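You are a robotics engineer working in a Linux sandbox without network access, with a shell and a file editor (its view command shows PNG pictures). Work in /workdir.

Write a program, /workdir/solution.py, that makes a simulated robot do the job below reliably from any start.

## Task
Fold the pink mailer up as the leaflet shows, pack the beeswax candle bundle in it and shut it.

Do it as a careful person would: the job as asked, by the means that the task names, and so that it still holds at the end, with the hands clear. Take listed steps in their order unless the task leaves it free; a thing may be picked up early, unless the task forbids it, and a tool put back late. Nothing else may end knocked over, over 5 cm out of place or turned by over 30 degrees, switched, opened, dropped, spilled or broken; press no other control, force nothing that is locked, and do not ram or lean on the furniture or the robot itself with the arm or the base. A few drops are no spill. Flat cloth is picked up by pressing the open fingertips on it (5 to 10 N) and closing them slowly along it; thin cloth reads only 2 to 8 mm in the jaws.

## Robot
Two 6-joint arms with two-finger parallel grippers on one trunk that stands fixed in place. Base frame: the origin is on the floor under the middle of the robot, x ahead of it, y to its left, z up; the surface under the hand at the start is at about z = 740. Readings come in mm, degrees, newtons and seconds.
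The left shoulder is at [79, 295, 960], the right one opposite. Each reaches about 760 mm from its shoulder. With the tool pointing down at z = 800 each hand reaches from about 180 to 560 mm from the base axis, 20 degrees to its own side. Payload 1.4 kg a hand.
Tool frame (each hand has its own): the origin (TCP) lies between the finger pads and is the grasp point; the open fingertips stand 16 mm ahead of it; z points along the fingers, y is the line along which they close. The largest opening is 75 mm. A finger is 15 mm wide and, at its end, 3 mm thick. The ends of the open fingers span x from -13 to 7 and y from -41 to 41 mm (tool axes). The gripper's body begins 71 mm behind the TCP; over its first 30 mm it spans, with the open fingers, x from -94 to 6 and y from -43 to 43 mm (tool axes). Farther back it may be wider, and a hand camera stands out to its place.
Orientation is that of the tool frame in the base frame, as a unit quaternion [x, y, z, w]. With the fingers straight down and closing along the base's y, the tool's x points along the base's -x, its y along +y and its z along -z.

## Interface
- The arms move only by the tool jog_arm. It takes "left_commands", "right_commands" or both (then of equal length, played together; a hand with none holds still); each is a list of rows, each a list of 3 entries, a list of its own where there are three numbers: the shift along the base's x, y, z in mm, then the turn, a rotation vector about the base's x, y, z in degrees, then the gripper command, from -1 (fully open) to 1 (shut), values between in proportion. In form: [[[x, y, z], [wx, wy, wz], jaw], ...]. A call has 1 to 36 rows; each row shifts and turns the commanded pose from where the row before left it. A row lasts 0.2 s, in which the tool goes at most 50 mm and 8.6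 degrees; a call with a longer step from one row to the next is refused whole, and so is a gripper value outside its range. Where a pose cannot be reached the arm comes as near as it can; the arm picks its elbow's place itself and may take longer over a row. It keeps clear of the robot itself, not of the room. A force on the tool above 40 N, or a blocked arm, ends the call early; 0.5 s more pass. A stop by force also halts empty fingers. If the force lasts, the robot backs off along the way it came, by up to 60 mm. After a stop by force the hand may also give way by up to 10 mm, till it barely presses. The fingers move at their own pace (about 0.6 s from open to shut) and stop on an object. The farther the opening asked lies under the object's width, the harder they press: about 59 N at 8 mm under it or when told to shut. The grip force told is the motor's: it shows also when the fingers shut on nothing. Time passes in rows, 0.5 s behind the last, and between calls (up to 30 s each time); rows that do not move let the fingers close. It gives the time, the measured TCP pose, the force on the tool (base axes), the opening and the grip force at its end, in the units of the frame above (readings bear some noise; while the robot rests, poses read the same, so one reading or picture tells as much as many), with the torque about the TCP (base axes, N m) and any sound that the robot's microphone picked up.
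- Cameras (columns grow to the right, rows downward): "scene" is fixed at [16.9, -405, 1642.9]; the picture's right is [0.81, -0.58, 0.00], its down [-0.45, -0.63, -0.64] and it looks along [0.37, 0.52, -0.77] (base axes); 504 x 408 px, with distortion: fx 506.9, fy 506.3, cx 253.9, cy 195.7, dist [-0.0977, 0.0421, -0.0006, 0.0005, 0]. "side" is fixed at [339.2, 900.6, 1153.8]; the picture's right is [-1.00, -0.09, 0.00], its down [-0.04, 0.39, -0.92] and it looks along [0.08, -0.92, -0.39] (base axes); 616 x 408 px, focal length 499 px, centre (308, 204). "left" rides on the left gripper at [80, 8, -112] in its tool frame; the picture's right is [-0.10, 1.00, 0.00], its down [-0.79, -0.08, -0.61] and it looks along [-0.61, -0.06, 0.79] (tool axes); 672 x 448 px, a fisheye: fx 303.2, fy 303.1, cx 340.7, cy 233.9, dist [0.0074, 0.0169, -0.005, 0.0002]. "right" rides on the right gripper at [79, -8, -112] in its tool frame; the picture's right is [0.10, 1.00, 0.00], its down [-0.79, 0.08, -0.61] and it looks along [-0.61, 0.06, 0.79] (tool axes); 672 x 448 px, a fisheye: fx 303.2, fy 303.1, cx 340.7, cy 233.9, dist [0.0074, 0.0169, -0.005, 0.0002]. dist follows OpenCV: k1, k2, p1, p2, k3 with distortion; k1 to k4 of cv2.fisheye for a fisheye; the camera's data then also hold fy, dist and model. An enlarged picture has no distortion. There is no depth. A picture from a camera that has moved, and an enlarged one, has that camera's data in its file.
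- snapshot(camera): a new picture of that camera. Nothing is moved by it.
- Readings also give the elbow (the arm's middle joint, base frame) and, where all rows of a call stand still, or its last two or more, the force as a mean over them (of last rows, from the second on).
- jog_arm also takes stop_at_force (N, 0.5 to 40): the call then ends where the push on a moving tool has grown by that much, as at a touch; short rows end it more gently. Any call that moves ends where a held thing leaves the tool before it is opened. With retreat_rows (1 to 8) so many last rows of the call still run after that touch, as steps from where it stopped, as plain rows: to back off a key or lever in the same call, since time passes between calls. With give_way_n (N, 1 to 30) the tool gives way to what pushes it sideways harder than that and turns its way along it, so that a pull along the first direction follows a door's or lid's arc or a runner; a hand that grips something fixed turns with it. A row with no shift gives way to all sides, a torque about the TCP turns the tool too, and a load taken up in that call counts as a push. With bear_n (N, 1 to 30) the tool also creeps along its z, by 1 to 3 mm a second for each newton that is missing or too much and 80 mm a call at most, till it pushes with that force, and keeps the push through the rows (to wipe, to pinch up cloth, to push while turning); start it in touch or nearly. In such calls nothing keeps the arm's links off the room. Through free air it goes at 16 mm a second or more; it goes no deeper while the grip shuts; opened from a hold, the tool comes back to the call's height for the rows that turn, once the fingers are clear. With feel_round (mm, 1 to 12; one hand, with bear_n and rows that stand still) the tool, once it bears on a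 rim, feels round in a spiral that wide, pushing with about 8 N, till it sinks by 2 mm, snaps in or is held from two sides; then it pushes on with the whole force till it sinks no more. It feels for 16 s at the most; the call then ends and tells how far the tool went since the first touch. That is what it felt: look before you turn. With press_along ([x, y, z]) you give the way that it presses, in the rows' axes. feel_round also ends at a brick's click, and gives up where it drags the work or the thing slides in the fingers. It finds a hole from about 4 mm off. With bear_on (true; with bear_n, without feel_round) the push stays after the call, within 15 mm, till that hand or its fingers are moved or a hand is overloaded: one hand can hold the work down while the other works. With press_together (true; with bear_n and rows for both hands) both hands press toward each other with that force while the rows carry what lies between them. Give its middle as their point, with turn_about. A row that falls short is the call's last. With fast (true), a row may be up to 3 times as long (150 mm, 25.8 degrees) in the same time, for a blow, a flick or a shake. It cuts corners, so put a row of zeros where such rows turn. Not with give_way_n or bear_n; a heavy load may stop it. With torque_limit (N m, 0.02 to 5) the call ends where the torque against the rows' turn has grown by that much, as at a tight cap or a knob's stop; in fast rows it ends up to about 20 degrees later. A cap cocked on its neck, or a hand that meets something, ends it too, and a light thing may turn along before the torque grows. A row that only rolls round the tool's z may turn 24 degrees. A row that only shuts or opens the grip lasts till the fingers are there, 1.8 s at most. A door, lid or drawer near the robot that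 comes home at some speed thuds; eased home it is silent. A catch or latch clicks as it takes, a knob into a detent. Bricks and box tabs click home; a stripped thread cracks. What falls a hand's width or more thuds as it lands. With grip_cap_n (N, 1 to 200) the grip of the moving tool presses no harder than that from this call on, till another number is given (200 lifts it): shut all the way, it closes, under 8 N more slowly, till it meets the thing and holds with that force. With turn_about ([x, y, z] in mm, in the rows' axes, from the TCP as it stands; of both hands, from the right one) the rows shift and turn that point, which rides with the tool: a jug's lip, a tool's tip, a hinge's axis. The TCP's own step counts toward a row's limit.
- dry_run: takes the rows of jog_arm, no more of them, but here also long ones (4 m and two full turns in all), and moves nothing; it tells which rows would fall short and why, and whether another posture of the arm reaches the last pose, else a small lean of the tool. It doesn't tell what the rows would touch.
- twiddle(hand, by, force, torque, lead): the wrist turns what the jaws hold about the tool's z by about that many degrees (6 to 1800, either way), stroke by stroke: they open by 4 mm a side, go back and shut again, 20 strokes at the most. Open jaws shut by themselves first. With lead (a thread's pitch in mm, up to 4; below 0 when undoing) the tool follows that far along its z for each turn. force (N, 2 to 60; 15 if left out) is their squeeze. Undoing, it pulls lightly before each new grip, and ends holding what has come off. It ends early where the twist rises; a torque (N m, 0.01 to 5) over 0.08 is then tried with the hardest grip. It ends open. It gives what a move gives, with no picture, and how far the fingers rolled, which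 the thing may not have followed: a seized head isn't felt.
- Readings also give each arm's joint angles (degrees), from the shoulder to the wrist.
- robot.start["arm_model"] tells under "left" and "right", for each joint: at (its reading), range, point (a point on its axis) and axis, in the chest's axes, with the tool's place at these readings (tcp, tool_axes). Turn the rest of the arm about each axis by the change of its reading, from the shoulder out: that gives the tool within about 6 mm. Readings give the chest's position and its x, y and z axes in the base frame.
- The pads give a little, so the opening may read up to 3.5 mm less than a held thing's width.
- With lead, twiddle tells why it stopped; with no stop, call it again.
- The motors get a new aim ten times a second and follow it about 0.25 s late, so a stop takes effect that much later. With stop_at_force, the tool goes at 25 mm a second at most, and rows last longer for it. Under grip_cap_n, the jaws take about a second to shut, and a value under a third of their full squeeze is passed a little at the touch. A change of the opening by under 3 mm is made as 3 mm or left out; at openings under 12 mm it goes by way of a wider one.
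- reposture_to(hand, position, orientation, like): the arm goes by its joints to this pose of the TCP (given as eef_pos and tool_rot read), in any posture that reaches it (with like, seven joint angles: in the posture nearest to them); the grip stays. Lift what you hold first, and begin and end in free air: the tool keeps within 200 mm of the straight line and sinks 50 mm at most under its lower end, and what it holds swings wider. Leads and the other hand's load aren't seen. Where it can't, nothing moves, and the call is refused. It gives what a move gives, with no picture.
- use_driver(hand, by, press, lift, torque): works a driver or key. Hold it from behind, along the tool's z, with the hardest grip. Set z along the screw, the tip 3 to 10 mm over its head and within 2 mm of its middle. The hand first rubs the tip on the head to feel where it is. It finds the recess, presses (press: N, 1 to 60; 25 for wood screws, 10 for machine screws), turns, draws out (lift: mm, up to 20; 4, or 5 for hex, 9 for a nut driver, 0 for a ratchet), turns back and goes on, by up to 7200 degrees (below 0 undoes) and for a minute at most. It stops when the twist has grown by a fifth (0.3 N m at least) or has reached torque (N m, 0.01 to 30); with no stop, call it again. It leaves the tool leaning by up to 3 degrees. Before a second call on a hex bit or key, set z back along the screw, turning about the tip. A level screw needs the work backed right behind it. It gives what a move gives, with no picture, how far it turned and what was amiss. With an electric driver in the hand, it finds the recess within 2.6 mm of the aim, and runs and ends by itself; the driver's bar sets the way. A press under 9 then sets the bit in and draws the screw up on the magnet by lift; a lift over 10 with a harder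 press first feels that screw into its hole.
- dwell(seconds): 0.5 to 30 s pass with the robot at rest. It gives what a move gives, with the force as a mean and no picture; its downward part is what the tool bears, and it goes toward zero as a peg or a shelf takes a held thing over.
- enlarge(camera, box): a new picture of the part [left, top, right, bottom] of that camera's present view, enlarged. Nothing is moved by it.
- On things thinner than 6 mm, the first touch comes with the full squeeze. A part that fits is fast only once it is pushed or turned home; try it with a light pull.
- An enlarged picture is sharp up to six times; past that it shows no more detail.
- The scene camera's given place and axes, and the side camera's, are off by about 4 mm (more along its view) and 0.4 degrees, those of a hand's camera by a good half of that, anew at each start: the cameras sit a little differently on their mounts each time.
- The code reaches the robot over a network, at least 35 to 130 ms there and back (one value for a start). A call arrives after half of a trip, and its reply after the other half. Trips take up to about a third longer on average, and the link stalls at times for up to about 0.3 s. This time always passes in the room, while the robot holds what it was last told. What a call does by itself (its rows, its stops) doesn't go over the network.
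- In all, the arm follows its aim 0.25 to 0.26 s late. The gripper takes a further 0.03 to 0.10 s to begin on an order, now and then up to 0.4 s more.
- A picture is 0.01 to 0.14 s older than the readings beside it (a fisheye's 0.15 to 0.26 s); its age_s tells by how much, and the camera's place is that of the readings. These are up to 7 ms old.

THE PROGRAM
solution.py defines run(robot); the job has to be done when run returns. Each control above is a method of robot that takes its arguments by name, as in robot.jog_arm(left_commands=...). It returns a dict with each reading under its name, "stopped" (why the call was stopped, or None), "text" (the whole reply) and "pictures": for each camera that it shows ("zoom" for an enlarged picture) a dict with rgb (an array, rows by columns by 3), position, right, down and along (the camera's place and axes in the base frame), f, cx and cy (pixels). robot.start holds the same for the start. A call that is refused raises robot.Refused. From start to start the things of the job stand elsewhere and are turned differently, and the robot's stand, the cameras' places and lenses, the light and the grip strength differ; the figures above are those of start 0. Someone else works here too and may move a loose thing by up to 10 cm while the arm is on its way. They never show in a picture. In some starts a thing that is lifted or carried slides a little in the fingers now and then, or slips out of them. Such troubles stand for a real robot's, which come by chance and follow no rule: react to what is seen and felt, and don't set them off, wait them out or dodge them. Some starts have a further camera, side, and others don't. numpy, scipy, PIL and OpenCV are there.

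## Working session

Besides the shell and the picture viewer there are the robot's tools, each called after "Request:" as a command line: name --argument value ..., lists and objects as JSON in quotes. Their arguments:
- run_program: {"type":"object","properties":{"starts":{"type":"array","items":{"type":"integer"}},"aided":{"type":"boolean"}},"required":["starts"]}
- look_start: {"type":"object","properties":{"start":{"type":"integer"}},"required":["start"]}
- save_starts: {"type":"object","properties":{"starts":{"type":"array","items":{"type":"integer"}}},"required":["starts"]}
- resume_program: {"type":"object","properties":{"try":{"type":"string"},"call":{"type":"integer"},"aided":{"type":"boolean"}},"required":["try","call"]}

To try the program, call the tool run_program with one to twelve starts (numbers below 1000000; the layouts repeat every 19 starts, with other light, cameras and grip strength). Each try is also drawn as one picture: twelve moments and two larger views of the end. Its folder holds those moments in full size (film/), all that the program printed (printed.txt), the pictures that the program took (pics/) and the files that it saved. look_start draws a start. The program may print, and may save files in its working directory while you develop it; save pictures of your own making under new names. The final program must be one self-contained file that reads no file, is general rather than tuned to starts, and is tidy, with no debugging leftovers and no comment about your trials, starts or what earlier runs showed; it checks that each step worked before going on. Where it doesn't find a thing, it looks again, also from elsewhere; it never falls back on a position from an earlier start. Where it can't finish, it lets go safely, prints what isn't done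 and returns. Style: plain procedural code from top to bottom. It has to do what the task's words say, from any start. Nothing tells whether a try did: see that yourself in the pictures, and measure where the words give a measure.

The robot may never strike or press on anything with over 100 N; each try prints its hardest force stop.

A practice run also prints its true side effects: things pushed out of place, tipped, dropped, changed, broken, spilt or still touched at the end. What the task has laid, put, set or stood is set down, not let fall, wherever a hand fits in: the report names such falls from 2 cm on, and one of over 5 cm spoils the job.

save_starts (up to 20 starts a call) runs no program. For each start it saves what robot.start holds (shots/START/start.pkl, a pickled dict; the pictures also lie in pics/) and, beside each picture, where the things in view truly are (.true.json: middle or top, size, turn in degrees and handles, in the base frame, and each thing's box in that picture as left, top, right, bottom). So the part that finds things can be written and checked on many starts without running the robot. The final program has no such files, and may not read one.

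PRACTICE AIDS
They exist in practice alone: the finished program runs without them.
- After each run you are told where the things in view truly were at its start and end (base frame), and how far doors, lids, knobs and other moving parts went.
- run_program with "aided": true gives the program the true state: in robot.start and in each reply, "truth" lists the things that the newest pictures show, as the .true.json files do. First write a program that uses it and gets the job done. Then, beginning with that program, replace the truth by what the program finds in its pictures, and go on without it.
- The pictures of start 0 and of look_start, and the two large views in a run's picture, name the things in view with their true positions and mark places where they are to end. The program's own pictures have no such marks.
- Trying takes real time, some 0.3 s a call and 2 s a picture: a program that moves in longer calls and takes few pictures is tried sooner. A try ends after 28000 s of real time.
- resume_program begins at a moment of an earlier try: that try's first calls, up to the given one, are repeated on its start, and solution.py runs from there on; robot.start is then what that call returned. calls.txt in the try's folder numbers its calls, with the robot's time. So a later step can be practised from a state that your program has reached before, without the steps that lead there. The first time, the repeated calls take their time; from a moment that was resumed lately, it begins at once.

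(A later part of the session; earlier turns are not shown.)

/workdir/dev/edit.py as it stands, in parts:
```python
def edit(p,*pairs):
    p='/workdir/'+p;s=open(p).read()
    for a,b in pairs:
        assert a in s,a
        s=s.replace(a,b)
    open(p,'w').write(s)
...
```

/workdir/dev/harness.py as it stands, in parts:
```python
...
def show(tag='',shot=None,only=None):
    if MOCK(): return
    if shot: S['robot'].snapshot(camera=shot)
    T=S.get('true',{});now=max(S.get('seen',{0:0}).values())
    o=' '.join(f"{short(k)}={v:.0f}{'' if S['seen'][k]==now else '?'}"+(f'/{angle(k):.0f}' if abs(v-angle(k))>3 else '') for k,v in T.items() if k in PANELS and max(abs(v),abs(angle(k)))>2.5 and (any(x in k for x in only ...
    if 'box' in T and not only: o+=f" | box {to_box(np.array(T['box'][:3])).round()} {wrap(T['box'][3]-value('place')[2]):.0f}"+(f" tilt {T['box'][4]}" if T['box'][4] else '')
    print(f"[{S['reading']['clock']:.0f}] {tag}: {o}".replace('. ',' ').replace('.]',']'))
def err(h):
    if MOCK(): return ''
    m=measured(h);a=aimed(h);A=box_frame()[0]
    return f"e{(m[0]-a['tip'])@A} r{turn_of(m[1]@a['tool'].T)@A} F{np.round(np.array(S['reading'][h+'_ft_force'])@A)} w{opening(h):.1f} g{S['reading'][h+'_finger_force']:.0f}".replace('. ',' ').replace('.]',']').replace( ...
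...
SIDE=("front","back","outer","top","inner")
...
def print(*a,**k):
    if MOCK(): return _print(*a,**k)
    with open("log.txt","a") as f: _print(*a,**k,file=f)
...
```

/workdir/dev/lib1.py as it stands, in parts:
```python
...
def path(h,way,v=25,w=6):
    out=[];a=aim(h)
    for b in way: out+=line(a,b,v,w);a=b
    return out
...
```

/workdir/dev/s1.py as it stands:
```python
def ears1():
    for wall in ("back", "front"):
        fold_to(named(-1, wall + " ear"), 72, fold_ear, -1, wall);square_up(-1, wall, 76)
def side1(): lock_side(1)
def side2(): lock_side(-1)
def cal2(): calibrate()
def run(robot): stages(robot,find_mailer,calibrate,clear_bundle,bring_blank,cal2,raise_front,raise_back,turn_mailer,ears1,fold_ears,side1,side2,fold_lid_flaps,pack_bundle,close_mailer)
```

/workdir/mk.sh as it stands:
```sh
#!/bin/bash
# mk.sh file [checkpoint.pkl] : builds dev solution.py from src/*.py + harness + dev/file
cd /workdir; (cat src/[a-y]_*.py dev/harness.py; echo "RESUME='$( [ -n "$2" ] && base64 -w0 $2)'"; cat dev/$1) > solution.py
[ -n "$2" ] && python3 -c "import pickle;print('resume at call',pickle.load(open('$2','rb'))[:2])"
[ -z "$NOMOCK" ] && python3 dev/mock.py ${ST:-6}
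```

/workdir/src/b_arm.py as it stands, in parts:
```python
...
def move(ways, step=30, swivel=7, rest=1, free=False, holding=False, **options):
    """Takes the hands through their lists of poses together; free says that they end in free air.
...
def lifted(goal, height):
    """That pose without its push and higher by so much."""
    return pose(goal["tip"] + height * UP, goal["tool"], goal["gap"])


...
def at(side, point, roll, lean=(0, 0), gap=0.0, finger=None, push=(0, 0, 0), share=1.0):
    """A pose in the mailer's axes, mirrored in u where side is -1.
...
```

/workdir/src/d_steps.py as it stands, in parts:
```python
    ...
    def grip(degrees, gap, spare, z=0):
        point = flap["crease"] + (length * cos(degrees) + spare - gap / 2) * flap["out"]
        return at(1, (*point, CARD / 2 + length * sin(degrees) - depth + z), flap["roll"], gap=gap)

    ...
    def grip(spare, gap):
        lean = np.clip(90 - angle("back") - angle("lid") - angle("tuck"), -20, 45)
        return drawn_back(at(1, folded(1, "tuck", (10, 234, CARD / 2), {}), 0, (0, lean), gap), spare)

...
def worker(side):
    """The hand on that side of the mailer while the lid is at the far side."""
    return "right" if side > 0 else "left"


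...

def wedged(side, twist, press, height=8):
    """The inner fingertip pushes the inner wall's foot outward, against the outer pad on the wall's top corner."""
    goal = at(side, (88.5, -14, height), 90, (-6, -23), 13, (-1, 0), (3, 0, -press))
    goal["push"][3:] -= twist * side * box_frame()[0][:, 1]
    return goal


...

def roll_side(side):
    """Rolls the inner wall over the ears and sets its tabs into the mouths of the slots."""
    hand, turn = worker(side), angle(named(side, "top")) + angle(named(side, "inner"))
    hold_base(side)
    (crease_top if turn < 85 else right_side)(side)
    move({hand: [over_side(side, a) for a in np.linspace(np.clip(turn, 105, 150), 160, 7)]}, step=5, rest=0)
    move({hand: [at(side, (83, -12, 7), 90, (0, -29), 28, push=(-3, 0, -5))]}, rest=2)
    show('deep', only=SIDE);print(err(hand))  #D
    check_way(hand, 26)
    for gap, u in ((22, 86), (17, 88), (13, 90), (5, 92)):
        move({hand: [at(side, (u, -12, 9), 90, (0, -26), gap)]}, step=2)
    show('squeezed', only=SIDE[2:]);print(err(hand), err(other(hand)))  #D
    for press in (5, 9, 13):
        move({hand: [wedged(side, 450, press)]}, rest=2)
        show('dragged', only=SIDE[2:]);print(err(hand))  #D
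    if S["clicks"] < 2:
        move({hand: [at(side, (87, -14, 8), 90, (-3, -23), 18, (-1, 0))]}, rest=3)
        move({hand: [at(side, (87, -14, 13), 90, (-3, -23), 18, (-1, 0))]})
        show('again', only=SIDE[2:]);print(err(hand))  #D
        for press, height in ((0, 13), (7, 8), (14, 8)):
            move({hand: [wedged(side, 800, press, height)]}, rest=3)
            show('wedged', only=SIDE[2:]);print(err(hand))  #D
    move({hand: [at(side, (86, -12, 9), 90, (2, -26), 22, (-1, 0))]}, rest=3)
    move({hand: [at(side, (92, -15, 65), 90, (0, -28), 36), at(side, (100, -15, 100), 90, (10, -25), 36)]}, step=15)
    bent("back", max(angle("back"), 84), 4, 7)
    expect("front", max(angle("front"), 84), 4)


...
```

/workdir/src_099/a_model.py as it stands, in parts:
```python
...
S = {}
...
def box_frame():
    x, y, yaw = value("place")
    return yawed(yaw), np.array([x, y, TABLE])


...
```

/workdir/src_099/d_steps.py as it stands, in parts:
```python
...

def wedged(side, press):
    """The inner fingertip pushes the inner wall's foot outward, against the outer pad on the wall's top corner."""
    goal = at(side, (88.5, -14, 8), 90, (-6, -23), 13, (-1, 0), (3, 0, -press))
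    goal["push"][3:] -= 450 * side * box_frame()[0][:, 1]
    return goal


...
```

```bash
cd /workdir; cp src_099/d_steps.py src/d_steps.py; python3 - <<'P'
import sys;sys.path.insert(0,'dev')
from edit import *
edit('src/d_steps.py',
('''def wedged(side, press):
    """The inner fingertip pushes the inner wall's foot outward, against the outer pad on the wall's top corner."""
    goal = at(side, (88.5, -14, 8), 90, (-6, -23), 13, (-1, 0), (3, 0, -press))
    goal["push"][3:] -= 450 * side * box_frame()[0][:, 1]
    return goal
''','''def wedged(side, twist, press, height=8):
    """The inner fingertip pushes the inner wall's foot outward, against the outer pad on the wall's top corner."""
    goal = at(side, (88.5, -14, height), 90, (-6, -23), 13, (-1, 0), (3, 0, -press))
    goal["push"][3:] -= twist * side * box_frame()[0][:, 1]
    return goal
'''),
('''    """Rolls the inner wall over the ears and sets its tabs into the mouths of the slots."""''',
 '''    """Rolls the inner wall over the ears and squeezes it flat against them."""'''),
('''    for press in (5, 9, 13):
        move({hand: [wedged(side, press)]}, rest=2)
        show('dragged', only=SIDE[2:]);print(err(hand))  #D
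''','''

def seat_tabs(side):
    """Draws the inner wall's tabs down into the slots by friction; unless they click, once more with a firmer grip."""
    hand = worker(side)
    for press in (5, 9, 13):
        move({hand: [wedged(side, 450, press)]}, rest=2)
        show('dragged', only=SIDE[2:]);print(err(hand))  #D
    loose = at(side, (87, -14, 8), 90, (-3, -23), 18, (-1, 0))
    for goal in (loose, lifted(loose, 5), wedged(side, 800, 0, 13), wedged(side, 800, 7), wedged(side, 800, 12)):
        if S["clicks"] < 2:
            move({hand: [goal]}, rest=3)
            show('wedged', only=SIDE[2:]);print(err(hand))  #D
'''))
edit('src/e_job.py',('''    roll_side(side)
''','''    roll_side(side)
    seat_tabs(side)
'''))
P
grep -n -A22 "^def roll_side" src/d_steps.py | tail -14; grep -n -A17 "^def seat_tabs" src/d_steps.py; grep -h -A3 "again:" runs/100_start{1,18,37,105,113}/log.txt | cut -c1-160 | head -60
```

```text
699-    for gap, u in ((22, 86), (17, 88), (13, 90), (5, 92)):
700-        move({hand: [at(side, (u, -12, 9), 90, (0, -26), gap)]}, step=2)
701-    show('squeezed', only=SIDE[2:]);print(err(hand), err(other(hand)))  #D
702-
703-
704-def seat_tabs(side):
705-    """Draws the inner wall's tabs down into the slots by friction; unless they click, once more with a firmer grip."""
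706-    hand = worker(side)
707-    for press in (5, 9, 13):
708-        move({hand: [wedged(side, 450, press)]}, rest=2)
709-        show('dragged', only=SIDE[2:]);print(err(hand))  #D
710-    loose = at(side, (87, -14, 8), 90, (-3, -23), 18, (-1, 0))
711-    for goal in (loose, lifted(loose, 5), wedged(side, 800, 0, 13), wedged(side, 800, 7), wedged(side, 800, 12)):
712-        if S["clicks"] < 2:
704:def seat_tabs(side):
705-    """Draws the inner wall's tabs down into the slots by friction; unless they click, once more with a firmer grip."""
706-    hand = worker(side)
707-    for press in (5, 9, 13):
708-        move({hand: [wedged(side, 450, press)]}, rest=2)
709-        show('dragged', only=SIDE[2:]);print(err(hand))  #D
710-    loose = at(side, (87, -14, 8), 90, (-3, -23), 18, (-1, 0))
711-    for goal in (loose, lifted(loose, 5), wedged(side, 800, 0, 13), wedged(side, 800, 7), wedged(side, 800, 12)):
712-        if S["clicks"] < 2:
713-            move({hand: [goal]}, rest=3)
714-            show('wedged', only=SIDE[2:]);print(err(hand))  #D
715-    move({hand: [at(side, (86, -12, 9), 90, (2, -26), 22, (-1, 0))]}, rest=3)
716-    move({hand: [at(side, (92, -15, 65), 90, (0, -28), 36), at(side, (100, -15, 100), 90, (10, -25), 36)]}, step=15)
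717-    bent("back", max(angle("back"), 84), 4, 7)
718-    expect("front", max(angle("front"), 84), 4)
719-
720-
721-def side_folds(side, *degrees):
[737] again: ro=90/34 rt=69/6 ri=109/6
e[ 1.5 0.5 -0.4] r[ 0.3 -0.2 -0 ] F[-2 2 -3] w18.2 g0
[738] wedged: ro=90/34 rt=75/6 ri=106/6
e[ 5.5 -1.2 0.3] r[ 0.5 -2  0.8] F[-2 -3 2] w13.4 g2
--
[655] again: ro=90/32 rt=76/10 ri=103/11
e[-2.9 -0.7 0.8] r[0 0.5 0.7] F[-2 0 -3] w18.0 g0
[657] wedged: ro=90/32 rt=77/10 ri=103/11
e[ 5.5 -4.9 1.7] r[-0.6 -2.1 0.8] F[ 0 -4 3] w11.9 g16
--
[776] again: lo=90/29 lt=70/10 li=108/9 ro=90 rt=85 ri=95
e[ 1.2 0.7 -0.7] r[-0.1 -0.3 -0.5] F[ 2 0 -3] w17.6 g0
[778] wedged: lo=90/29 lt=70/10 li=109/9 ro=90 rt=85 ri=95
e[-4.6 -0.1 1.1] r[ 0.4 1.3 -0.5] F[ 0 -3 2] w13.4 g4
--
[635] again: ro=90/31 rt=70/10 ri=109/10
e[-3.6 2  2.5] r[0.4 0.7 0.6] F[-1 2 -3] w18.2 g0
  !! 636.9 ['stopped in row 4 (right hand): the held thing left the tool; the commanded pose is now the measured one'] [-1.7, 1.3, 6.0] [-0.3, 0.2, 0.4]
[639] wedged: ro=90/31 rt=76/10 ri=104/10
--
[788] again: lo=90/28 lt=76/10 li=103/13 ro=90 rt=83 ri=96
e[-1.1 -3.5 -1.4] r[-0.6 0.5 -0.6] F[ 1 -0 -3] w17.9 g0
[790] wedged: lo=90/28 lt=77/10 li=104/13 ro=90 rt=83 ri=96
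e[-7.5 -3.1 -0.2] r[-0.5 2.7 -0.8] F[ 1 -3 3] w13.4 g4
--
[694] again: ri=109/11 rt=69/11 ro=90/30
e[-0.1 0  0.3] r[0 0.1 0.1] F[-2 -0 -3] w18.4 g0
[695] wedged: ri=105/11 rt=75/11 ro=90/30
e[ 3.3 -2.5 1 ] r[-0.4 -1.5 1.4] F[-1 -3 2] w13.8 g2
--
[812] again: ri=96 rt=84 ro=90 lo=90/29 lt=70/12 li=109/12
e[ 0.6 -0.2 -0.8] r[-0 -0.2 -0.1] F[ 2 0 -3] w18.4 g0
  !! 814.1 ['stopped in row 4 (left hand): the held thing left the tool; the commanded pose is now the measured one'] [-2.7, 4.6, 5.8] [-1.2, -3.7, 6.4]
[816] wedged: ri=96 rt=84 ro=89 lo=90/29 lt=72/12 li=108/12
--
[676] again: ro=90/32 rt=70/8 ri=108/8
e[-1.6 -0.2 2 ] r[0.3 0.6 0.5] F[-3 0 -2] w18.2 g0
[678] wedged: ro=90/32 rt=69/8 ri=111/8
e[ 4.8 -3  3.4] r[ 0.1 -1.4 0.7] F[-1 -2 1] w11.2 g10
--
[809] again: lo=90/24 lt=45/14 li=124/19 ro=90 rt=84 ri=95
e[ 5.4 0.9 -3.8] r[-0.2 -0.8 -0.4] F[ 3 1 -4] w17.8 g1
  !! 810.2 ['stopped in row 3 (left hand): the held thing left the tool; the commanded pose is now the measured one'] [-0.6, 0.7, 0.4] [-1.5, -2.9, 4.6]
[812] wedged: lo=90/24 lt=59/14 li=121/19 ro=90 rt=84 ri=95
--
[863] again: lo=90/51 lt=49/45 li=120/66 ro=90 rt=84 ri=95
e[ 5.5 -0.4 -1.8] r[-0.3 -1.1 -0.5] F[3 2 1] w18.5 g1
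[864] wedged: lo=91/51 lt=56/45 li=123/66 ro=90 rt=84 ri=95
e[-5.1 -1.9 0.5] r[ 0.5 1.9 -0.6] F[ 1 -1 -0] w13.9 g3
--
[914] again: lo=90/51 lt=49/44 li=121/66 ro=90 rt=84 ri=95
e[ 5.6 -0.2 -3.3] r[-0.4 -0.9 -0.5] F[ 2 1 -3] w17.8 g0
[915] wedged: lo=90/51 lt=55/44 li=122/66 ro=90 rt=84 ri=95
e[-3.2 -1.1 -0.7] r[-0.1 1.5 -0.6] F[ 1 -3 1] w13.2 g4
--
[971] again: lo=90/51 lt=48 li=122/66 ro=90 rt=84 ri=95
e[ 6.2 -0.9 -0.5] r[ 0.2 -0.9 -0.6] F[ 3 1 -4] w17.5 g1
[972] wedged: lo=91/51 lt=55/45 li=122/66 ro=90 rt=84 ri=95
e[-2.2 -2.6 -2.1] r[-0.1 1 -0.7] F[ 2 -4 0] w12.5 g5
--
```

```bash
cd /workdir; cat src/head.txt; sed -n 110,214p src/a_model.py; grep -v '#D$' src/c_vision.py
```

```text
"""Folds a roll-end mailer from its flat blank, packs a candle bundle in it and shuts it.

A model of the mailer (panels and creases) is fitted to the cameras' pictures before and after each deed, together
with the errors of the arms and cameras. Each fold is bent well past its angle, since card springs back.

Lengths are in mm, angles in degrees, forces in newtons. The mailer's axes start in the middle of its base:
u runs to its right, v toward its lid, z up. A fold's angle is 0 in the flat blank and 90 in the shut mailer.
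"""
                ("wing", "lid", 84.6, wing),
                ("outer", "base", 95.7, [(95.7, -55.9), (146.7, -55.9), (146.7, 55.9), (95.7, 55.9)]),
                ("top", side + " outer", 146.7, [(146.7, -51.7), (153.7, -51.7), (153.7, 51.7), (146.7, 51.7)]),
                ("inner", side + " top", 153.7, inner + [(u, -v) for u, v in inner[::-1]])):
            table[side + " " + name] = (parent, (k * crease, 0), (k, 0), [(k * u, v) for u, v in outline])
    panels = {}
    for name, (parent, crease, out, outline) in table.items():
        outline = np.array(outline, float)
        if cv2.contourArea(outline.astype("f4"), oriented=True) < 0:
            outline = outline[::-1]
        filled = cv2.fillPoly(np.zeros((1100, 1100), "u1"), [((outline + 275) * 32).astype("i4")], 1, shift=4)
        panels[name] = dict(parent=parent, crease=np.array([*crease, CARD / 2]), axis=cross((*out, 0), UP),
                            outline=outline, rim=rim_of(outline), filled=filled)
    for name, panel in panels.items():
        beside = panel["rim"][0] + 0.8 * np.cross(panel["rim"][1], UP)
        panel["cut"] = ~np.any([covers(neighbour, beside) for key, neighbour in panels.items()
                                if key == panel["parent"] or neighbour["parent"] == name], axis=0)
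    return panels


PANELS = build_panels()
FOLDS = list(PANELS)[1:]


def hinges_of(name):
    """The panels whose creases carry this panel, its own among them."""
    return [] if name == "base" else hinges_of(PANELS[name]["parent"]) + [name]


def limits(name):
    """The least and the greatest angle at which a fold can rest."""
    kinds = dict(lid=(-40, 91.5), tuck=(-22, 100), wing=(-22, 105), ear=(-25, 110), outer=(-4, 91))
    return kinds.get(name.split()[-1], (-4, 125))


def panel_places():
    """For each panel the turn and shift that carry it from the flat blank to where it is in the base frame."""
    places = {"base": box_frame()}
    for name, panel in PANELS.items():
        if panel["parent"]:
            turn, shift = places[panel["parent"]]
            fold = about(panel["axis"], np.radians(angle(name)))
            places[name] = (turn @ fold, shift + turn @ (panel["crease"] - fold @ panel["crease"]))
    return places


# ---------------------------------------------------------------- what is believed

def start_belief():
    """One vector with a covariance holds the mailer's place and folds and the errors of cameras and arms."""
    spreads = {"place": [300, 300, 100], "play": PLAY, **{name: [0.5] for name in FOLDS}}
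    for camera in ("scene", "side"):
        spreads[camera] = [3, 3, 6, 0.4, 0.4, 0.4]
    for hand in ("left", "right"):
        spreads.update({hand: [1.5, 1.5, 2.5, 0.25, 0.25, 0.25], hand + " joints": [1, 1.5, 2, 2.5, 2.5, 2.5],
                        hand + " shift": [6, 2, 2]})
    ends = np.cumsum([len(spread) for spread in spreads.values()])
    BELIEF.update(slot={name: slice(end - len(spread), end) for (name, spread), end in zip(spreads.items(), ends)},
                  mean=np.zeros(ends[-1]), cov=np.diag(np.concatenate(list(spreads.values())) ** 2.0),
                  locked={name for name in FOLDS if name.endswith(("outer", "top", "inner"))})


def value(name):
    return BELIEF["mean"][BELIEF["slot"][name]]


def doubt(name):
    return np.sqrt(np.diag(BELIEF["cov"])[BELIEF["slot"][name]])


def expect(name, mean, spread):
    """Something has changed, unless it is locked: it is now about there, within that spread."""
    if name not in BELIEF["locked"]:
        slot = BELIEF["slot"][name]
        BELIEF["mean"][slot] = mean
        BELIEF["cov"][slot, slot] += np.diag(np.ones(slot.stop - slot.start) * np.square(spread))


def settled(name, mean, spread):
    """Something is now about there, whatever was believed before."""
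    if name not in BELIEF["locked"]:
        slot = BELIEF["slot"][name]
        BELIEF["cov"][slot, :] = BELIEF["cov"][:, slot] = 0
        expect(name, mean, spread)


def angle(name):
    return value(name)[0]


def box_frame():
    x, y, yaw = value("place")
    return yawed(yaw), np.array([x, y, TABLE])


def from_box(point):
    axes, centre = box_frame()
    return centre + np.asarray(point, float) @ axes.T


def to_box(point):
    axes, centre = box_frame()
    return (point - centre) @ axes


# ---------------------------------------------------------------- seeing

def take_picture(camera):
    """A camera's new picture with its tint (above 0 on pink card, below 0 on the green table), its pinkness from
    0 to 1, and where no dark part of the robot is in the way."""
    picture = dict(S["robot"].snapshot(camera=camera)["pictures"][camera], name=camera)
    red, green, blue = cv2.GaussianBlur(picture["rgb"].astype("f4"), (0, 0), 0.7).transpose(2, 0, 1)
    tint = (red - green) / (red + green + 20)
    pink = np.clip((tint - np.maximum(0.9 * green - blue, 0) / (green + 10) - 0.02) / 0.1, 0, 1)
    dark = cleaned((abs(tint) < 0.075) & (green < 0.62 * np.percentile(green, 80)), 6)
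    picture.update(tint=tint, pink=pink, clear=1 - cv2.dilate(dark, np.ones((5, 5))).astype("f4"))
    if camera in ARM:
        picture["q"] = read_joints(S["reading"], camera)
    return picture


def cleaned(mask, width=3):
    return cv2.morphologyEx(mask.astype("u1"), cv2.MORPH_OPEN, np.ones((width, width)))


def screws(axes, points):
    """The motion of space (shift over turn) for a degree about each of these axes through its point."""
    return np.radians(np.c_[np.cross(points, axes), axes]).T


def camera_of(picture):
    """The camera's true place and axes, and how each part of the belief moves it."""
    name, slot = picture["name"], BELIEF["slot"]
    place = np.array(picture["position"])
    axes = Rotation.from_matrix(np.array([picture["right"], picture["down"], picture["along"]]).T).as_matrix()
    moves = np.zeros((6, len(BELIEF["mean"])))
    if name in ARM:
        tcp, tool = forward(ARM[name]["chain"], picture["q"])[:2]
        true_q = picture["q"] + np.radians(value(name + " joints") + value("play"))
        true_tcp, true_tool, jacobian, points = forward(ARM[name]["chain"], true_q)
        turn = true_tool @ tool.T
        place, axes = true_tcp + value(name + " shift") + turn @ (place - tcp), turn @ axes
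        moves[:, slot[name + " joints"]] = moves[:, slot["play"]] = screws(jacobian[3:].T, points)
        moves[:, slot[name + " shift"]] = np.eye(6, 3)
    moves[:, slot[name]] = np.c_[np.r_[axes, np.zeros((3, 3))], screws(axes.T, place)]
    return place + axes @ value(name)[:3], axes @ turned(value(name)[3:]), moves


def project(picture, camera, points):
    seen = (points - camera[0]) @ camera[1]
    x, y, z = seen[..., 0], seen[..., 1], seen[..., 2]
    k = picture.get("dist", np.zeros(5))
    if picture.get("model") == "fisheye":
        radius = np.hypot(x, y) + 1e-9
        off = np.minimum(np.arctan2(radius, z), 1.6)
        gain = off * np.polyval([*k[::-1], 1], off ** 2) / radius
        x, y = x * gain, y * gain
    else:
        x, y = x / np.maximum(z, 1), y / np.maximum(z, 1)
        square = np.minimum(x * x + y * y, 1)
        gain = np.polyval([k[4], k[1], k[0], 1], square)
        x, y = (x * gain + 2 * k[2] * x * y + k[3] * (square + 2 * x * x),
                y * gain + 2 * k[3] * x * y + k[2] * (square + 2 * y * y))
    return np.stack([x * picture["f"] + picture["cx"], y * picture.get("fy", picture["f"]) + picture["cy"]], -1)


def sample(image, pixels):
    return cv2.remap(image, pixels[..., 0].astype("f4"), pixels[..., 1].astype("f4"), cv2.INTER_LINEAR)


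def unit(vectors):
    return vectors / (np.linalg.norm(vectors, axis=-1, keepdims=True) + 1e-9)


def depth_to_card(places, eye, rays):
    """How far these rays go before they meet the mailer."""
    depth = np.full(len(rays), np.inf)
    for name, (turn, shift) in places.items():
        start, ways = (eye - shift) @ turn, rays @ turn
        for face in (0, CARD):
            far = (face - start[2]) / (ways[:, 2] + 1e-9)
            meets = covers(PANELS[name], start + far[:, None] * ways) & (far > 0)
            depth = np.where(meets, np.minimum(depth, far), depth)
    return depth


def visible_rim(eye):
    """Where an eye sees pink end, against the room or at the card's grey cut: points, ways outward and panels."""
    places, parts = panel_places(), []
    for index, (name, (turn, shift)) in enumerate(places.items()):
        if name in BELIEF["locked"] and name.endswith("ear"):
            continue
        points, ways = PANELS[name]["rim"]
        points, ways, outward = points @ turn.T + shift, ways @ turn.T, np.cross(ways, UP) @ turn.T
        facing = np.sign((eye - points[0]) @ turn[:, 2]) * turn[:, 2]
        across = unit(np.cross(ways, points - eye))
        across *= np.sign((across * outward).sum(1))[:, None]
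        band = -CARD * across @ facing
        parts.append(np.c_[points + facing * CARD / 2, across, band, PANELS[name]["cut"], np.full(len(points), index)])
    parts = np.vstack(parts)
    points, across, band = parts[:, :3], parts[:, 3:6], parts[:, 6:7]
    cut, panel = parts[:, 7] > 0, parts[:, 8].astype(int)
    far_side = points + np.maximum(band, 0) * across
    probes = np.vstack([points - 3.5 * across, points - 1.2 * across, far_side + 1.2 * across, far_side + 3.5 * across])
    depth = depth_to_card(places, eye, unit(probes - eye)).reshape(4, -1) - np.linalg.norm(points - eye, axis=1)
    inside, outside = np.isfinite(depth[:2]).all(0), np.isfinite(depth[2:])
    grey = cut & (band[:, 0] > 1.2) & (depth[2] > -3) & (depth[1] > -25)
    near, far = inside & (grey | ~outside.any(0)), grey & outside.all(0)
    return np.r_[points[near], far_side[far]], np.r_[across[near], -across[far]], np.r_[panel[near], panel[far]]


def rim_pixels(picture, camera, rim):
    """Each rim point's pixel and the normal there."""
    points, across = rim[:2]
    pixels = project(picture, camera, points)
    along = project(picture, camera, points + np.cross(across, unit(points - camera[0]))) - pixels
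    normal = unit(along[:, ::-1] * [1, -1])
    return pixels, normal * np.sign(((project(picture, camera, points + across) - pixels) * normal).sum(1))[:, None]


def find_edges(picture, pixels, normal, reach):
    """Along each normal the offset at which pink ends, and whether it ends within reach."""
    steps = np.arange(-np.ceil(reach.max()) - 3, np.ceil(reach.max()) + 3.1, 0.5)
    lines = pixels[:, None] + steps[:, None] * normal[:, None]
    pink, clear = sample(picture["pink"], lines), sample(picture["clear"], lines)
    fall, steps = pink[:, 2:-6] - pink[:, 6:-2], steps[4:-4]
    peak = (fall >= np.roll(fall, 1, 1)) & (fall >= np.roll(fall, -1, 1)) & (fall > 0.2) & (abs(steps) < reach[:, None])
    peak &= (pink[:, :-8] > 0.7) & (clear[:, 8:] > 0.5)
    best = np.clip((peak / (1 + abs(steps))).argmax(1), 1, len(steps) - 2)
    before, top, after = (fall[np.arange(len(best)), best + k] for k in (-1, 0, 1))
    between = np.clip((before - after) / np.minimum(before - 2 * top + after, -1e-6), -1, 1)
    return steps[best] + 0.25 * between, peak.any(1)


def edge_slopes(picture, camera, rim, normal):
    """By how many pixels each rim point moves along its normal with each part of the belief; pixels a mm."""
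    points, panel, slot = rim[0], rim[2], BELIEF["slot"]
    pixels = project(picture, camera, points)
    pull = np.array([((project(picture, camera, points + way) - pixels) * normal).sum(1) for way in np.eye(3)]).T
    wrench = np.c_[pull, np.cross(points, pull)]
    slopes = -wrench @ camera[2]
    slopes[:, slot["place"]] = wrench @ np.c_[np.eye(6, 2), screws(UP[None], from_box((0, 0, 0)))]
    for name, (turn, shift) in list(panel_places().items())[1:]:
        carried = np.array([name in hinges_of(child) for child in PANELS])[panel]
        hinge = screws((turn @ PANELS[name]["axis"])[None], turn @ PANELS[name]["crease"] + shift)
        slopes[:, slot[name]] = carried[:, None] * (wrench @ hinge)
    return slopes, np.linalg.norm(pull, axis=1)


def fit_edges(picture, prior, reaches):
    """Moves the belief so that the mailer's rim lies on the picture's edges; gives the new covariance."""
    cov, weights = BELIEF["cov"], np.linalg.inv(BELIEF["cov"])
    for widest in reaches:
        camera = camera_of(picture)
        rim = visible_rim(camera[0])
        pixels, normal = rim_pixels(picture, camera, rim)
        slopes, scale = edge_slopes(picture, camera, rim, normal)
        reach = np.minimum(3 + 3 * np.sqrt(((slopes @ BELIEF["cov"]) * slopes).sum(1)), widest)
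        offset, found = find_edges(picture, pixels, normal, reach)
        slopes, offset, noise = slopes[found], offset[found], 0.8 + 0.7 * scale[found]
        step = np.zeros(len(prior))
        for _ in range(6):
            trust = 1 / (1 + ((offset - slopes @ step) / (0.5 + widest / 5)) ** 2) / noise ** 2
            cov = np.linalg.inv(weights + (slopes.T * trust) @ slopes)
            step = cov @ (slopes.T @ (trust * offset) + weights @ (prior - BELIEF["mean"]))
        BELIEF["mean"] += step
        for name in FOLDS:
            value(name)[:] = np.clip(angle(name), *limits(name))
    return (cov + cov.T) / 2


def evidence(picture, reach):
    """For each rim point up to 1 where the picture bears it out, below 0 where it speaks against it; its panel."""
    camera = camera_of(picture)
    rim = visible_rim(camera[0])
    pixels, normal = rim_pixels(picture, camera, rim)
    offset, found = find_edges(picture, pixels, normal, np.full(len(pixels), reach))
    clear = sample(picture["clear"], pixels[:, None] + normal[:, None] * [[-reach], [0], [reach]]).min(1)
    return np.where(found, 1 - (offset / reach) ** 2, -0.6 * clear), rim[2]


def scan_fold(picture, name, expected):
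    """Tries a fold at many angles and keeps the one that the picture and the expectation favour."""
    spread = doubt(name)[0]
    tries, scores = np.unique(np.clip(expected + np.arange(-3 * spread, 3 * spread, 2.5), *limits(name))), []
    for degrees in tries:
        value(name)[:] = degrees
        scores.append(evidence(picture, 6)[0].sum() - ((degrees - expected) / spread) ** 2)
    value(name)[:] = tries[np.argmax(scores)]


def search_place(picture, span, turns):
    """Tries the mailer at many places round the expected one and keeps the best."""
    camera, (x, y, yaw) = camera_of(picture), value("place")
    grid = np.arange(-span, span + 1, 9.0)
    shifts = np.array(np.meshgrid(grid, grid, [0.0])).reshape(3, -1, 1).transpose(1, 2, 0)
    kind = cv2.blur((2 * picture["pink"] - 1) * picture["clear"], (3, 3))
    best = (-np.inf, x, y, yaw)
    for turn in turns:
        value("place")[:] = x, y, yaw + turn
        points, across = (part[::4] for part in visible_rim(camera[0])[:2])
        inside, outside = (sample(kind, project(picture, camera, points + step * across + shifts)) for step in (-7, 7))
        score = np.maximum(np.minimum(inside, -outside), 0).sum(1) + 0.7 * np.minimum(inside, 0).sum(1)
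        best = max(best, (score.max(), *(shifts[score.argmax(), 0, :2] + (x, y)), wrap(yaw + turn)))
    value("place")[:] = best[1:]


def settle(picture, prior):
    """Fits the mailer to a picture, scanning the doubtful folds; gives the covariance, the votes and their panels."""
    fit_edges(picture, prior, (30, 18, 10, 6))
    for name in FOLDS:
        if doubt(name)[0] > 4.5:
            scan_fold(picture, name, prior[BELIEF["slot"][name]][0])
    return fit_edges(picture, prior, (9, 6, 4, 3)), *evidence(picture, 3.5)


def fit_mailer(picture):
    """Brings the belief in line with a picture, trying again on panels that it speaks against; gives the votes."""
    prior = BELIEF["mean"].copy()
    if doubt("place")[0] > 25:
        turns = np.arange(-180, 180, 5)
        search_place(picture, min(2.5 * doubt("place")[0], 300), turns[abs(turns) < 3 * doubt("place")[2]])
        if doubt("place")[0] > 200:
            prior = BELIEF["mean"].copy()
    cov, votes, panels = settle(picture, prior)
    for index, name in enumerate(FOLDS, 1):
        if votes[panels == index].sum() < -3 and votes.clip(0).sum() > 25 and name not in BELIEF["locked"]:
            kept = {key: BELIEF[key].copy() for key in ("mean", "cov")}
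            for hinge in hinges_of(name):
                expect(hinge, angle(hinge), 25)
            again = settle(picture, prior)
            if min(again[1].clip(0).sum() - votes.clip(0).sum(), again[1].sum() - votes.sum()) > 8:
                cov, votes, panels = again
            else:
                BELIEF.update(kept)
    BELIEF["cov"] = cov
    return votes.clip(0).sum(), -votes.clip(None, 0).sum()


def shaken(shift, bend=0):
    """The mailer may have been shifted by about so many mm, and its folds bent by about so many degrees."""
    expect("place", value("place"), np.array([1, 1, 0.4]) * shift)
    for name in FOLDS:
        expect(name, angle(name), bend)


def see(picture, guesses=({},), shifts=(0, 10, 45)):
    """Fits the mailer to a picture under each guess at some folds, with ever more doubt till the two agree well.

    It keeps the best fit; where none will do, it leaves the belief as it was and gives False.
    """
    mean, cov = BELIEF["mean"], BELIEF["cov"]
    best = dict(score=-np.inf, close=False, mean=mean, cov=cov)
    for level, shift in enumerate(shifts):
        for guess in guesses:
            BELIEF.update(mean=mean.copy(), cov=cov.copy())
            settled("play", 0, PLAY)
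            for name, degrees in guess.items():
                settled(name, degrees, 7)
            shaken(shift)
            pro, contra = fit_mailer(picture)
            score = pro - 1.5 * contra - 10 * level - 3 * (guess is not guesses[0])
            if pro > 25 + 2 * contra and score > best["score"]:
                best = dict(BELIEF, score=score, close=contra < 4 + pro / 6)
        if best["close"]:
            break
    BELIEF.update(mean=best["mean"], cov=best["cov"])
    return best["score"] > -np.inf


def fingertip_near(picture, pixel):
    """The middle of the dark fingertip's end near this pixel."""
    window = np.mgrid[-16:16:0.25, -14:14:0.25][::-1].transpose(1, 2, 0) + pixel
    light = sample(picture["rgb"].max(2).astype("f4"), window)
    dark = light < (np.percentile(light, 4) + np.percentile(light[:24], 10)) / 2
    blobs = cv2.connectedComponents(dark.astype("u1"))[1]
    return window[blobs == np.bincount(blobs[-1], dark[-1]).argmax()][:480].mean(0)


def see_fingertips(picture):
    """The open fingertips in a hand's picture tell how its camera sits on the hand."""
    hand, cov = picture["name"], BELIEF["cov"]
    tip, tool = fingertips(hand, picture["q"] + np.radians(value("play")))
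    ends = tip + np.array([(4.3, k * (opening(hand) / 2 + 2.5), -1) for k in (-1, 1)]) @ tool.T
    expected = project(picture, camera_of(picture), ends)
    slopes = np.zeros((4, len(cov)))
    for k in np.arange(len(cov))[BELIEF["slot"][hand]]:
        BELIEF["mean"][k] += 1
        slopes[:, k] = (project(picture, camera_of(picture), ends) - expected).ravel()
        BELIEF["mean"][k] -= 1
    miss = np.array([fingertip_near(picture, pixel) - pixel for pixel in expected]).ravel()
    weights = np.linalg.inv(slopes @ cov @ slopes.T + 1.2 * np.eye(4))
    if miss @ weights @ miss < 16:
        gain = cov @ slopes.T @ weights
        BELIEF["mean"] += gain @ miss
        BELIEF["cov"] = cov - gain @ slopes @ cov


def follow(picture, guesses=({},)):
    """Finds the mailer in a hand's picture; gives by how many mm it lies off the expected place."""
    before = value("place").copy()
    if not see(picture, guesses):
        if not see(take_picture("scene"), guesses, [45]):
            raise Trouble("the mailer is not seen where it should be")
        see(picture, guesses)
    return np.linalg.norm((value("place") - before) * [1, 1, 2])


def look(hand, *guesses):
    """Looks at the mailer with a hand's camera; each guess is a dict of angles that some folds may have."""
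    shaken(2, 0.5)
    return follow(take_picture(hand), guesses or [{}])


def top_view(picture, height):
    """Points 2 mm apart on a level plane, the picture's colours there, and which lie within the green table."""
    points = np.mgrid[40:760:2.0, -680:600:2.0, TABLE + height:TABLE + height + 1][..., 0].transpose(1, 2, 0)
    pixels = project(picture, camera_of(picture), points)
    table = cleaned(sample(picture["tint"], pixels) < -0.06, 9)
    if table.any():
        cv2.fillConvexPoly(table, cv2.convexHull(cv2.findNonZero(table)), 1)
    return points[..., :2], sample(picture["rgb"], pixels).astype("f4").transpose(2, 0, 1), table > 0


def outline_size(picture):
    """The width and length of the pink patch at the mailer's place, measured at the height of its walls."""
    grid = np.mgrid[-190:190:2.0, -130:130:2.0, 52:53][..., 0].transpose(1, 2, 0)
    pink = (sample(picture["pink"], project(picture, camera_of(picture), from_box(grid))) > 0.5).astype("u1")
    blobs = cv2.connectedComponents(cv2.morphologyEx(pink, cv2.MORPH_CLOSE, np.ones((7, 7))))[1]
    patch = blobs == np.bincount(blobs.ravel(), pink.ravel()).argmax()
    return 2 * np.sort(cv2.minAreaRect(cv2.findNonZero(patch.astype("u1")))[1])


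def find_bundle(picture):
    """The middle and direction of the yellow wax in a picture and whether the whole bundle shows, or None."""
    points, (red, green, blue), table = top_view(picture, 24)
    wax = cleaned(table & (red > green) & (green > 1.6 * blue + 8))
    if wax.sum() < 30:
        return None
    densest = points.reshape(-1, 2)[cv2.blur(wax.astype("f4"), (41, 41)).argmax()]
    spots = points[(wax > 0) & (np.linalg.norm(points - densest, axis=2) < 150)]
    axes = np.linalg.eigh(np.cov(spots.T))[1]
    low, high = np.percentile(spots @ axes, (1, 99), axis=0)
    width, length = high - low
    return dict(centre=axes @ (low + high) / 2, yaw=np.degrees(np.arctan2(axes[1, 1], axes[0, 1])),
                whole=42 < width < 72 and 118 < length < 156)
```

```bash
cd /workdir; ./mk.sh s1.py 2>&1 | grep -i "error\|trouble\|traceback"; ./final.sh; cp solution.py final_101.py; rm -rf src_101; cp -r src src_101; diff final_099.py final_101.py
```

```text
unused top: set()
1925 lines; over 120: []
1480c1480
< def wedged(side, press):
---
> def wedged(side, twist, press, height=8):
1482,1483c1482,1483
<     goal = at(side, (88.5, -14, 8), 90, (-6, -23), 13, (-1, 0), (3, 0, -press))
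<     goal["push"][3:] -= 450 * side * box_frame()[0][:, 1]
---
>     goal = at(side, (88.5, -14, height), 90, (-6, -23), 13, (-1, 0), (3, 0, -press))
>     goal["push"][3:] -= twist * side * box_frame()[0][:, 1]
1518c1518
<     """Rolls the inner wall over the ears and sets its tabs into the mouths of the slots."""
---
>     """Rolls the inner wall over the ears and squeezes it flat against them."""
1526a1527,1531
> 
> 
> def seat_tabs(side):
>     """Draws the inner wall's tabs down into the slots by friction; unless they click, once more with a firmer grip."""
>     hand = worker(side)
1528c1533,1537
<         move({hand: [wedged(side, press)]}, rest=2)
---
>         move({hand: [wedged(side, 450, press)]}, rest=2)
>     loose = at(side, (87, -14, 8), 90, (-3, -23), 18, (-1, 0))
>     for goal in (loose, lifted(loose, 5), wedged(side, 800, 0, 13), wedged(side, 800, 7), wedged(side, 800, 12)):
>         if S["clicks"] < 2:
>             move({hand: [goal]}, rest=3)
1857a1867
>     seat_tabs(side)
```

Request:
run_program --starts '[116,117,120,121,122,123,124,125,126,127,129,132]' --aided false

```text
start 116: the program ran to its end; ended at 1134 s after 668 calls; force stops 0; side effects: none; picture: runs/101_start116/film.png
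truly, at the start (base frame, mm): pink mailer middle [309.0, 56.0, 741.0], turned -139.0 degrees; beeswax candle bundle middle [300.0, -224.0, 757.0], turned 7.0 degrees; pink mailer inside top [311.0, 53.0, 743.0], turned -139.0 degrees; pink mailer right lid wing middle [335.0, -131.0, 741.0], turned to 0.0 degrees (shut 90.0, open 0.0); pink mailer right back ear middle [272.0, -79.0, 741.0], turned to 0.0 degrees (shut 90.0, open 0.0); pink mailer front wall middle [257.0, 116.0, 741.0], turned to 0.0 degrees (shut 90.0, open 0.0); pink mailer left outer wall middle [400.0, 136.0, 741.0], turned to -0.0 degrees (shut 90.0, open 0.0); pink mailer left front ear middle [345.0, 191.0, 741.0], turned to -0.0 degrees (shut 90.0, open 0.0); pink mailer lid middle [412.0, -63.0, 741.0], turned to -0.0 degrees (shut 90.0, open 0.0); pink mailer back wall middle [361.0, -4.0, 741.0], turned to -0.0 degrees (shut 90.0, open 0.0); pink mailer left wall top middle [422.0, 155.0, 741.0], turned to 0.0 degrees (shut 90.0, open 0.0); pink mailer right outer wall middle [217.0, -24.0, 741.0], turned to -0.0 degrees (shut 90.0, open 0.0); pink mailer left back ear middle [447.0, 73.0, 741.0], turned to 0.0 degrees (shut 90.0, open 0.0); pink mailer tuck flap middle [460.0, -119.0, 741.0], turned to -0.0 degrees (shut 90.0, open 0.0); pink mailer right wall top middle [195.0, -42.0, 741.0], turned to 0.0 degrees (shut 90.0, open 0.0); pink mailer left inner wall middle [444.0, 173.0, 741.0], turned to 0.0 degrees (shut 90.0, open 0.0)
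truly, at the end (base frame, mm): pink mailer middle [389.0, -11.0, 741.0], turned -83.0 degrees; beeswax candle bundle middle [402.0, -7.0, 760.0], turned 93.0 degrees; pink mailer inside top [393.0, -10.0, 743.0], turned -83.0 degrees; pink mailer right wall top middle [401.0, -103.0, 793.0], turned to 84.5 degrees (shut 90.0, open 0.0); pink mailer right front ear middle [370.0, -106.0, 766.0], turned to 89.5 degrees (shut 90.0, open 0.0); pink mailer right outer wall middle [401.0, -106.0, 767.0], turned to 89.5 degrees (shut 90.0, open 0.0); pink mailer right inner wall middle [400.0, -99.0, 768.0], turned to 94.6 degrees (shut 90.0, open 0.0); pink mailer right lid wing middle [400.0, -95.0, 772.0], turned to 88.8 degrees (shut 90.0, open 0.0); pink mailer right back ear middle [431.0, -99.0, 765.0], turned to 89.5 degrees (shut 90.0, open 0.0); pink mailer left wall top middle [378.0, 81.0, 793.0], turned to 84.6 degrees (shut 90.0, open 0.0); pink mailer front wall middle [335.0, -17.0, 767.0], turned to 89.2 degrees (shut 90.0, open 0.0); pink mailer tuck flap middle [338.0, -17.0, 766.0], turned to 88.2 degrees (shut 90.0, open 0.0); pink mailer lid middle [390.0, -11.0, 790.0], turned to 91.2 degrees (shut 90.0, open 0.0); pink mailer left outer wall middle [377.0, 85.0, 767.0], turned to 89.5 degrees (shut 90.0, open 0.0); pink mailer left front ear middle [347.0, 77.0, 766.0], turned to 89.5 degrees (shut 90.0, open 0.0); pink mailer left inner wall middle [378.0, 78.0, 768.0], turned to 94.6 degrees (shut 90.0, open 0.0)
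truly, parts that move: pink mailer right lid wing turns from 90 (shut) to 0 (open) degrees: 0 at the start, -0.8 to 148.9 on the way, 88.8 at the end; pink mailer right back ear turns from 90 (shut) to 0 (open) degrees: 0 at the start, -11 to 144.8 on the way, 89.5 at the end; pink mailer front wall turns from 90 (shut) to 0 (open) degrees: 0 at the start, 0 to 147.4 on the way, 89.2 at the end; pink mailer left outer wall turns from 90 (shut) to 0 (open) degrees: -0 at the start, -0 to 90.5 on the way, 89.5 at the end; pink mailer left front ear turns from 90 (shut) to 0 (open) degrees: -0 at the start, -26.3 to 146.7 on the way, 89.5 at the end; pink mailer lid turns from 90 (shut) to 0 (open) degrees: -0 at the start, -39 to 91.2 on the way, 91.2 at the end; pink mailer back wall turns from 90 (shut) to 0 (open) degrees: -0 at the start, -0.1 to 140.3 on the way, 91.3 at the end; pink mailer left wall top turns from 90 (shut) to 0 (open) degrees: 0 at the start, 0 to 108.7 on the way, 84.6 at the end
The mailer is folded, packed and shut.

start 117: the program ran to its end; ended at 1212 s after 702 calls; force stops 2, the hardest at 40 N; side effects: none; picture: runs/101_start117/film.png
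truly, at the start (base frame, mm): pink mailer middle [312.0, 102.0, 741.0], turned -91.0 degrees; beeswax candle bundle middle [433.0, -140.0, 757.0], turned 147.0 degrees; pink mailer inside top [316.0, 102.0, 743.0], turned -91.0 degrees; pink mailer left outer wall middle [313.0, 224.0, 741.0], turned to -0.0 degrees (shut 90.0, open 0.0); pink mailer left front ear middle [235.0, 219.0, 741.0], turned to -0.0 degrees (shut 90.0, open 0.0); pink mailer front wall middle [232.0, 103.0, 741.0], turned to 0.0 degrees (shut 90.0, open 0.0); pink mailer left wall top middle [314.0, 253.0, 741.0], turned to 0.0 degrees (shut 90.0, open 0.0); pink mailer left back ear middle [391.0, 217.0, 741.0], turned to 0.0 degrees (shut 90.0, open 0.0); pink mailer back wall middle [391.0, 101.0, 741.0], turned to -0.0 degrees (shut 90.0, open 0.0); pink mailer left inner wall middle [314.0, 281.0, 741.0], turned to 0.0 degrees (shut 90.0, open 0.0); pink mailer left lid wing middle [472.0, 203.0, 741.0], turned to 0.0 degrees (shut 90.0, open 0.0); pink mailer right outer wall middle [310.0, -19.0, 741.0], turned to -0.0 degrees (shut 90.0, open 0.0); pink mailer lid middle [469.0, 100.0, 741.0], turned to -0.0 degrees (shut 90.0, open 0.0); pink mailer right front ear middle [232.0, -13.0, 741.0], turned to -0.0 degrees (shut 90.0, open 0.0); pink mailer right back ear middle [388.0, -15.0, 741.0], turned to 0.0 degrees (shut 90.0, open 0.0); pink mailer right wall top middle [310.0, -48.0, 741.0], turned to 0.0 degrees (shut 90.0, open 0.0)
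truly, at the end (base frame, mm): pink mailer middle [384.0, 0.0, 741.0], turned -85.0 degrees; beeswax candle bundle middle [394.0, -4.0, 760.0], turned -87.0 degrees; pink mailer inside top [388.0, 0.0, 743.0], turned -85.0 degrees; pink mailer right wall top middle [392.0, -92.0, 793.0], turned to 84.5 degrees (shut 90.0, open 0.0); pink mailer right front ear middle [362.0, -95.0, 766.0], turned to 89.5 degrees (shut 90.0, open 0.0); pink mailer right outer wall middle [393.0, -96.0, 767.0], turned to 89.5 degrees (shut 90.0, open 0.0); pink mailer right inner wall middle [392.0, -89.0, 768.0], turned to 94.7 degrees (shut 90.0, open 0.0); pink mailer right lid wing middle [392.0, -84.0, 772.0], turned to 88.8 degrees (shut 90.0, open 0.0); pink mailer right back ear middle [422.0, -89.0, 765.0], turned to 89.5 degrees (shut 90.0, open 0.0); pink mailer left wall top middle [375.0, 92.0, 793.0], turned to 85.5 degrees (shut 90.0, open 0.0); pink mailer left outer wall middle [375.0, 96.0, 767.0], turned to 89.5 degrees (shut 90.0, open 0.0); pink mailer left front ear middle [344.0, 89.0, 766.0], turned to 89.5 degrees (shut 90.0, open 0.0); pink mailer left inner wall middle [375.0, 89.0, 768.0], turned to 93.7 degrees (shut 90.0, open 0.0); pink mailer left lid wing middle [376.0, 84.0, 772.0], turned to 90.1 degrees (shut 90.0, open 0.0); pink mailer left back ear middle [405.0, 95.0, 765.0], turned to 89.5 degrees (shut 90.0, open 0.0); pink mailer front wall middle [330.0, -5.0, 767.0], turned to 89.4 degrees (shut 90.0, open 0.0)
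truly, parts that move: pink mailer left outer wall turns from 90 (shut) to 0 (open) degrees: -0 at the start, -0.1 to 90.5 on the way, 89.5 at the end; pink mailer left front ear turns from 90 (shut) to 0 (open) degrees: -0 at the start, -25.5 to 148.6 on the way, 89.5 at the end; pink mailer front wall turns from 90 (shut) to 0 (open) degrees: 0 at the start, 0 to 147.2 on the way, 89.4 at the end; pink mailer left wall top turns from 90 (shut) to 0 (open) degrees: 0 at the start, -0.2 to 107.2 on the way, 85.5 at the end; pink mailer left back ear turns from 90 (shut) to 0 (open) degrees: 0 at the start, -8.5 to 145.4 on the way, 89.5 at the end; pink mailer back wall turns from 90 (shut) to 0 (open) degrees: -0 at the start, -0.1 to 140.2 on the way, 91.1 at the end; pink mailer left inner wall turns from 90 (shut) to 0 (open) degrees: 0 at the start, -1.6 to 105.9 on the way, 93.7 at the end; pink mailer left lid wing turns from 90 (shut) to 0 (open) degrees: 0 at the start, -1.5 to 153.5 on the way, 90.1 at the end
folding the front: a move ended early: stopped in row 1 (left hand): the force on the tool passed its limit at 40 N (the readings are from after the stop); the commanded pose is now the measured one
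folding the front: a move ended early: stopped in row 1 (left hand): the force on the tool passed its limit at 40 N (the readings are from after the stop); the commanded pose is now the measured one
The mailer is folded, packed and shut.

start 120: the program ran to its end; ended at 1105 s after 641 calls; force stops 1, the hardest at 40 N; side effects: none; picture: runs/101_start120/film.png
truly, at the start (base frame, mm): pink mailer middle [323.0, 267.0, 741.0], turned -90.0 degrees; beeswax candle bundle middle [485.0, -208.0, 757.0], turned -54.0 degrees; pink mailer inside top [327.0, 267.0, 743.0], turned -90.0 degrees; pink mailer front wall middle [244.0, 267.0, 741.0], turned to 0.0 degrees (shut 90.0, open 0.0); pink mailer left front ear middle [244.0, 383.0, 741.0], turned to -0.0 degrees (shut 90.0, open 0.0); pink mailer left outer wall middle [322.0, 389.0, 741.0], turned to -0.0 degrees (shut 90.0, open 0.0); pink mailer back wall middle [403.0, 268.0, 741.0], turned to -0.0 degrees (shut 90.0, open 0.0); pink mailer left wall top middle [322.0, 418.0, 741.0], turned to 0.0 degrees (shut 90.0, open 0.0); pink mailer right front ear middle [246.0, 151.0, 741.0], turned to -0.0 degrees (shut 90.0, open 0.0); pink mailer right outer wall middle [324.0, 146.0, 741.0], turned to -0.0 degrees (shut 90.0, open 0.0); pink mailer left back ear middle [400.0, 384.0, 741.0], turned to 0.0 degrees (shut 90.0, open 0.0); pink mailer left inner wall middle [322.0, 446.0, 741.0], turned to 0.0 degrees (shut 90.0, open 0.0); pink mailer right wall top middle [324.0, 117.0, 741.0], turned to 0.0 degrees (shut 90.0, open 0.0); pink mailer right back ear middle [402.0, 152.0, 741.0], turned to 0.0 degrees (shut 90.0, open 0.0); pink mailer right inner wall middle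 [325.0, 89.0, 741.0], turned to 0.0 degrees (shut 90.0, open 0.0); pink mailer lid middle [481.0, 269.0, 741.0], turned to -0.0 degrees (shut 90.0, open 0.0)
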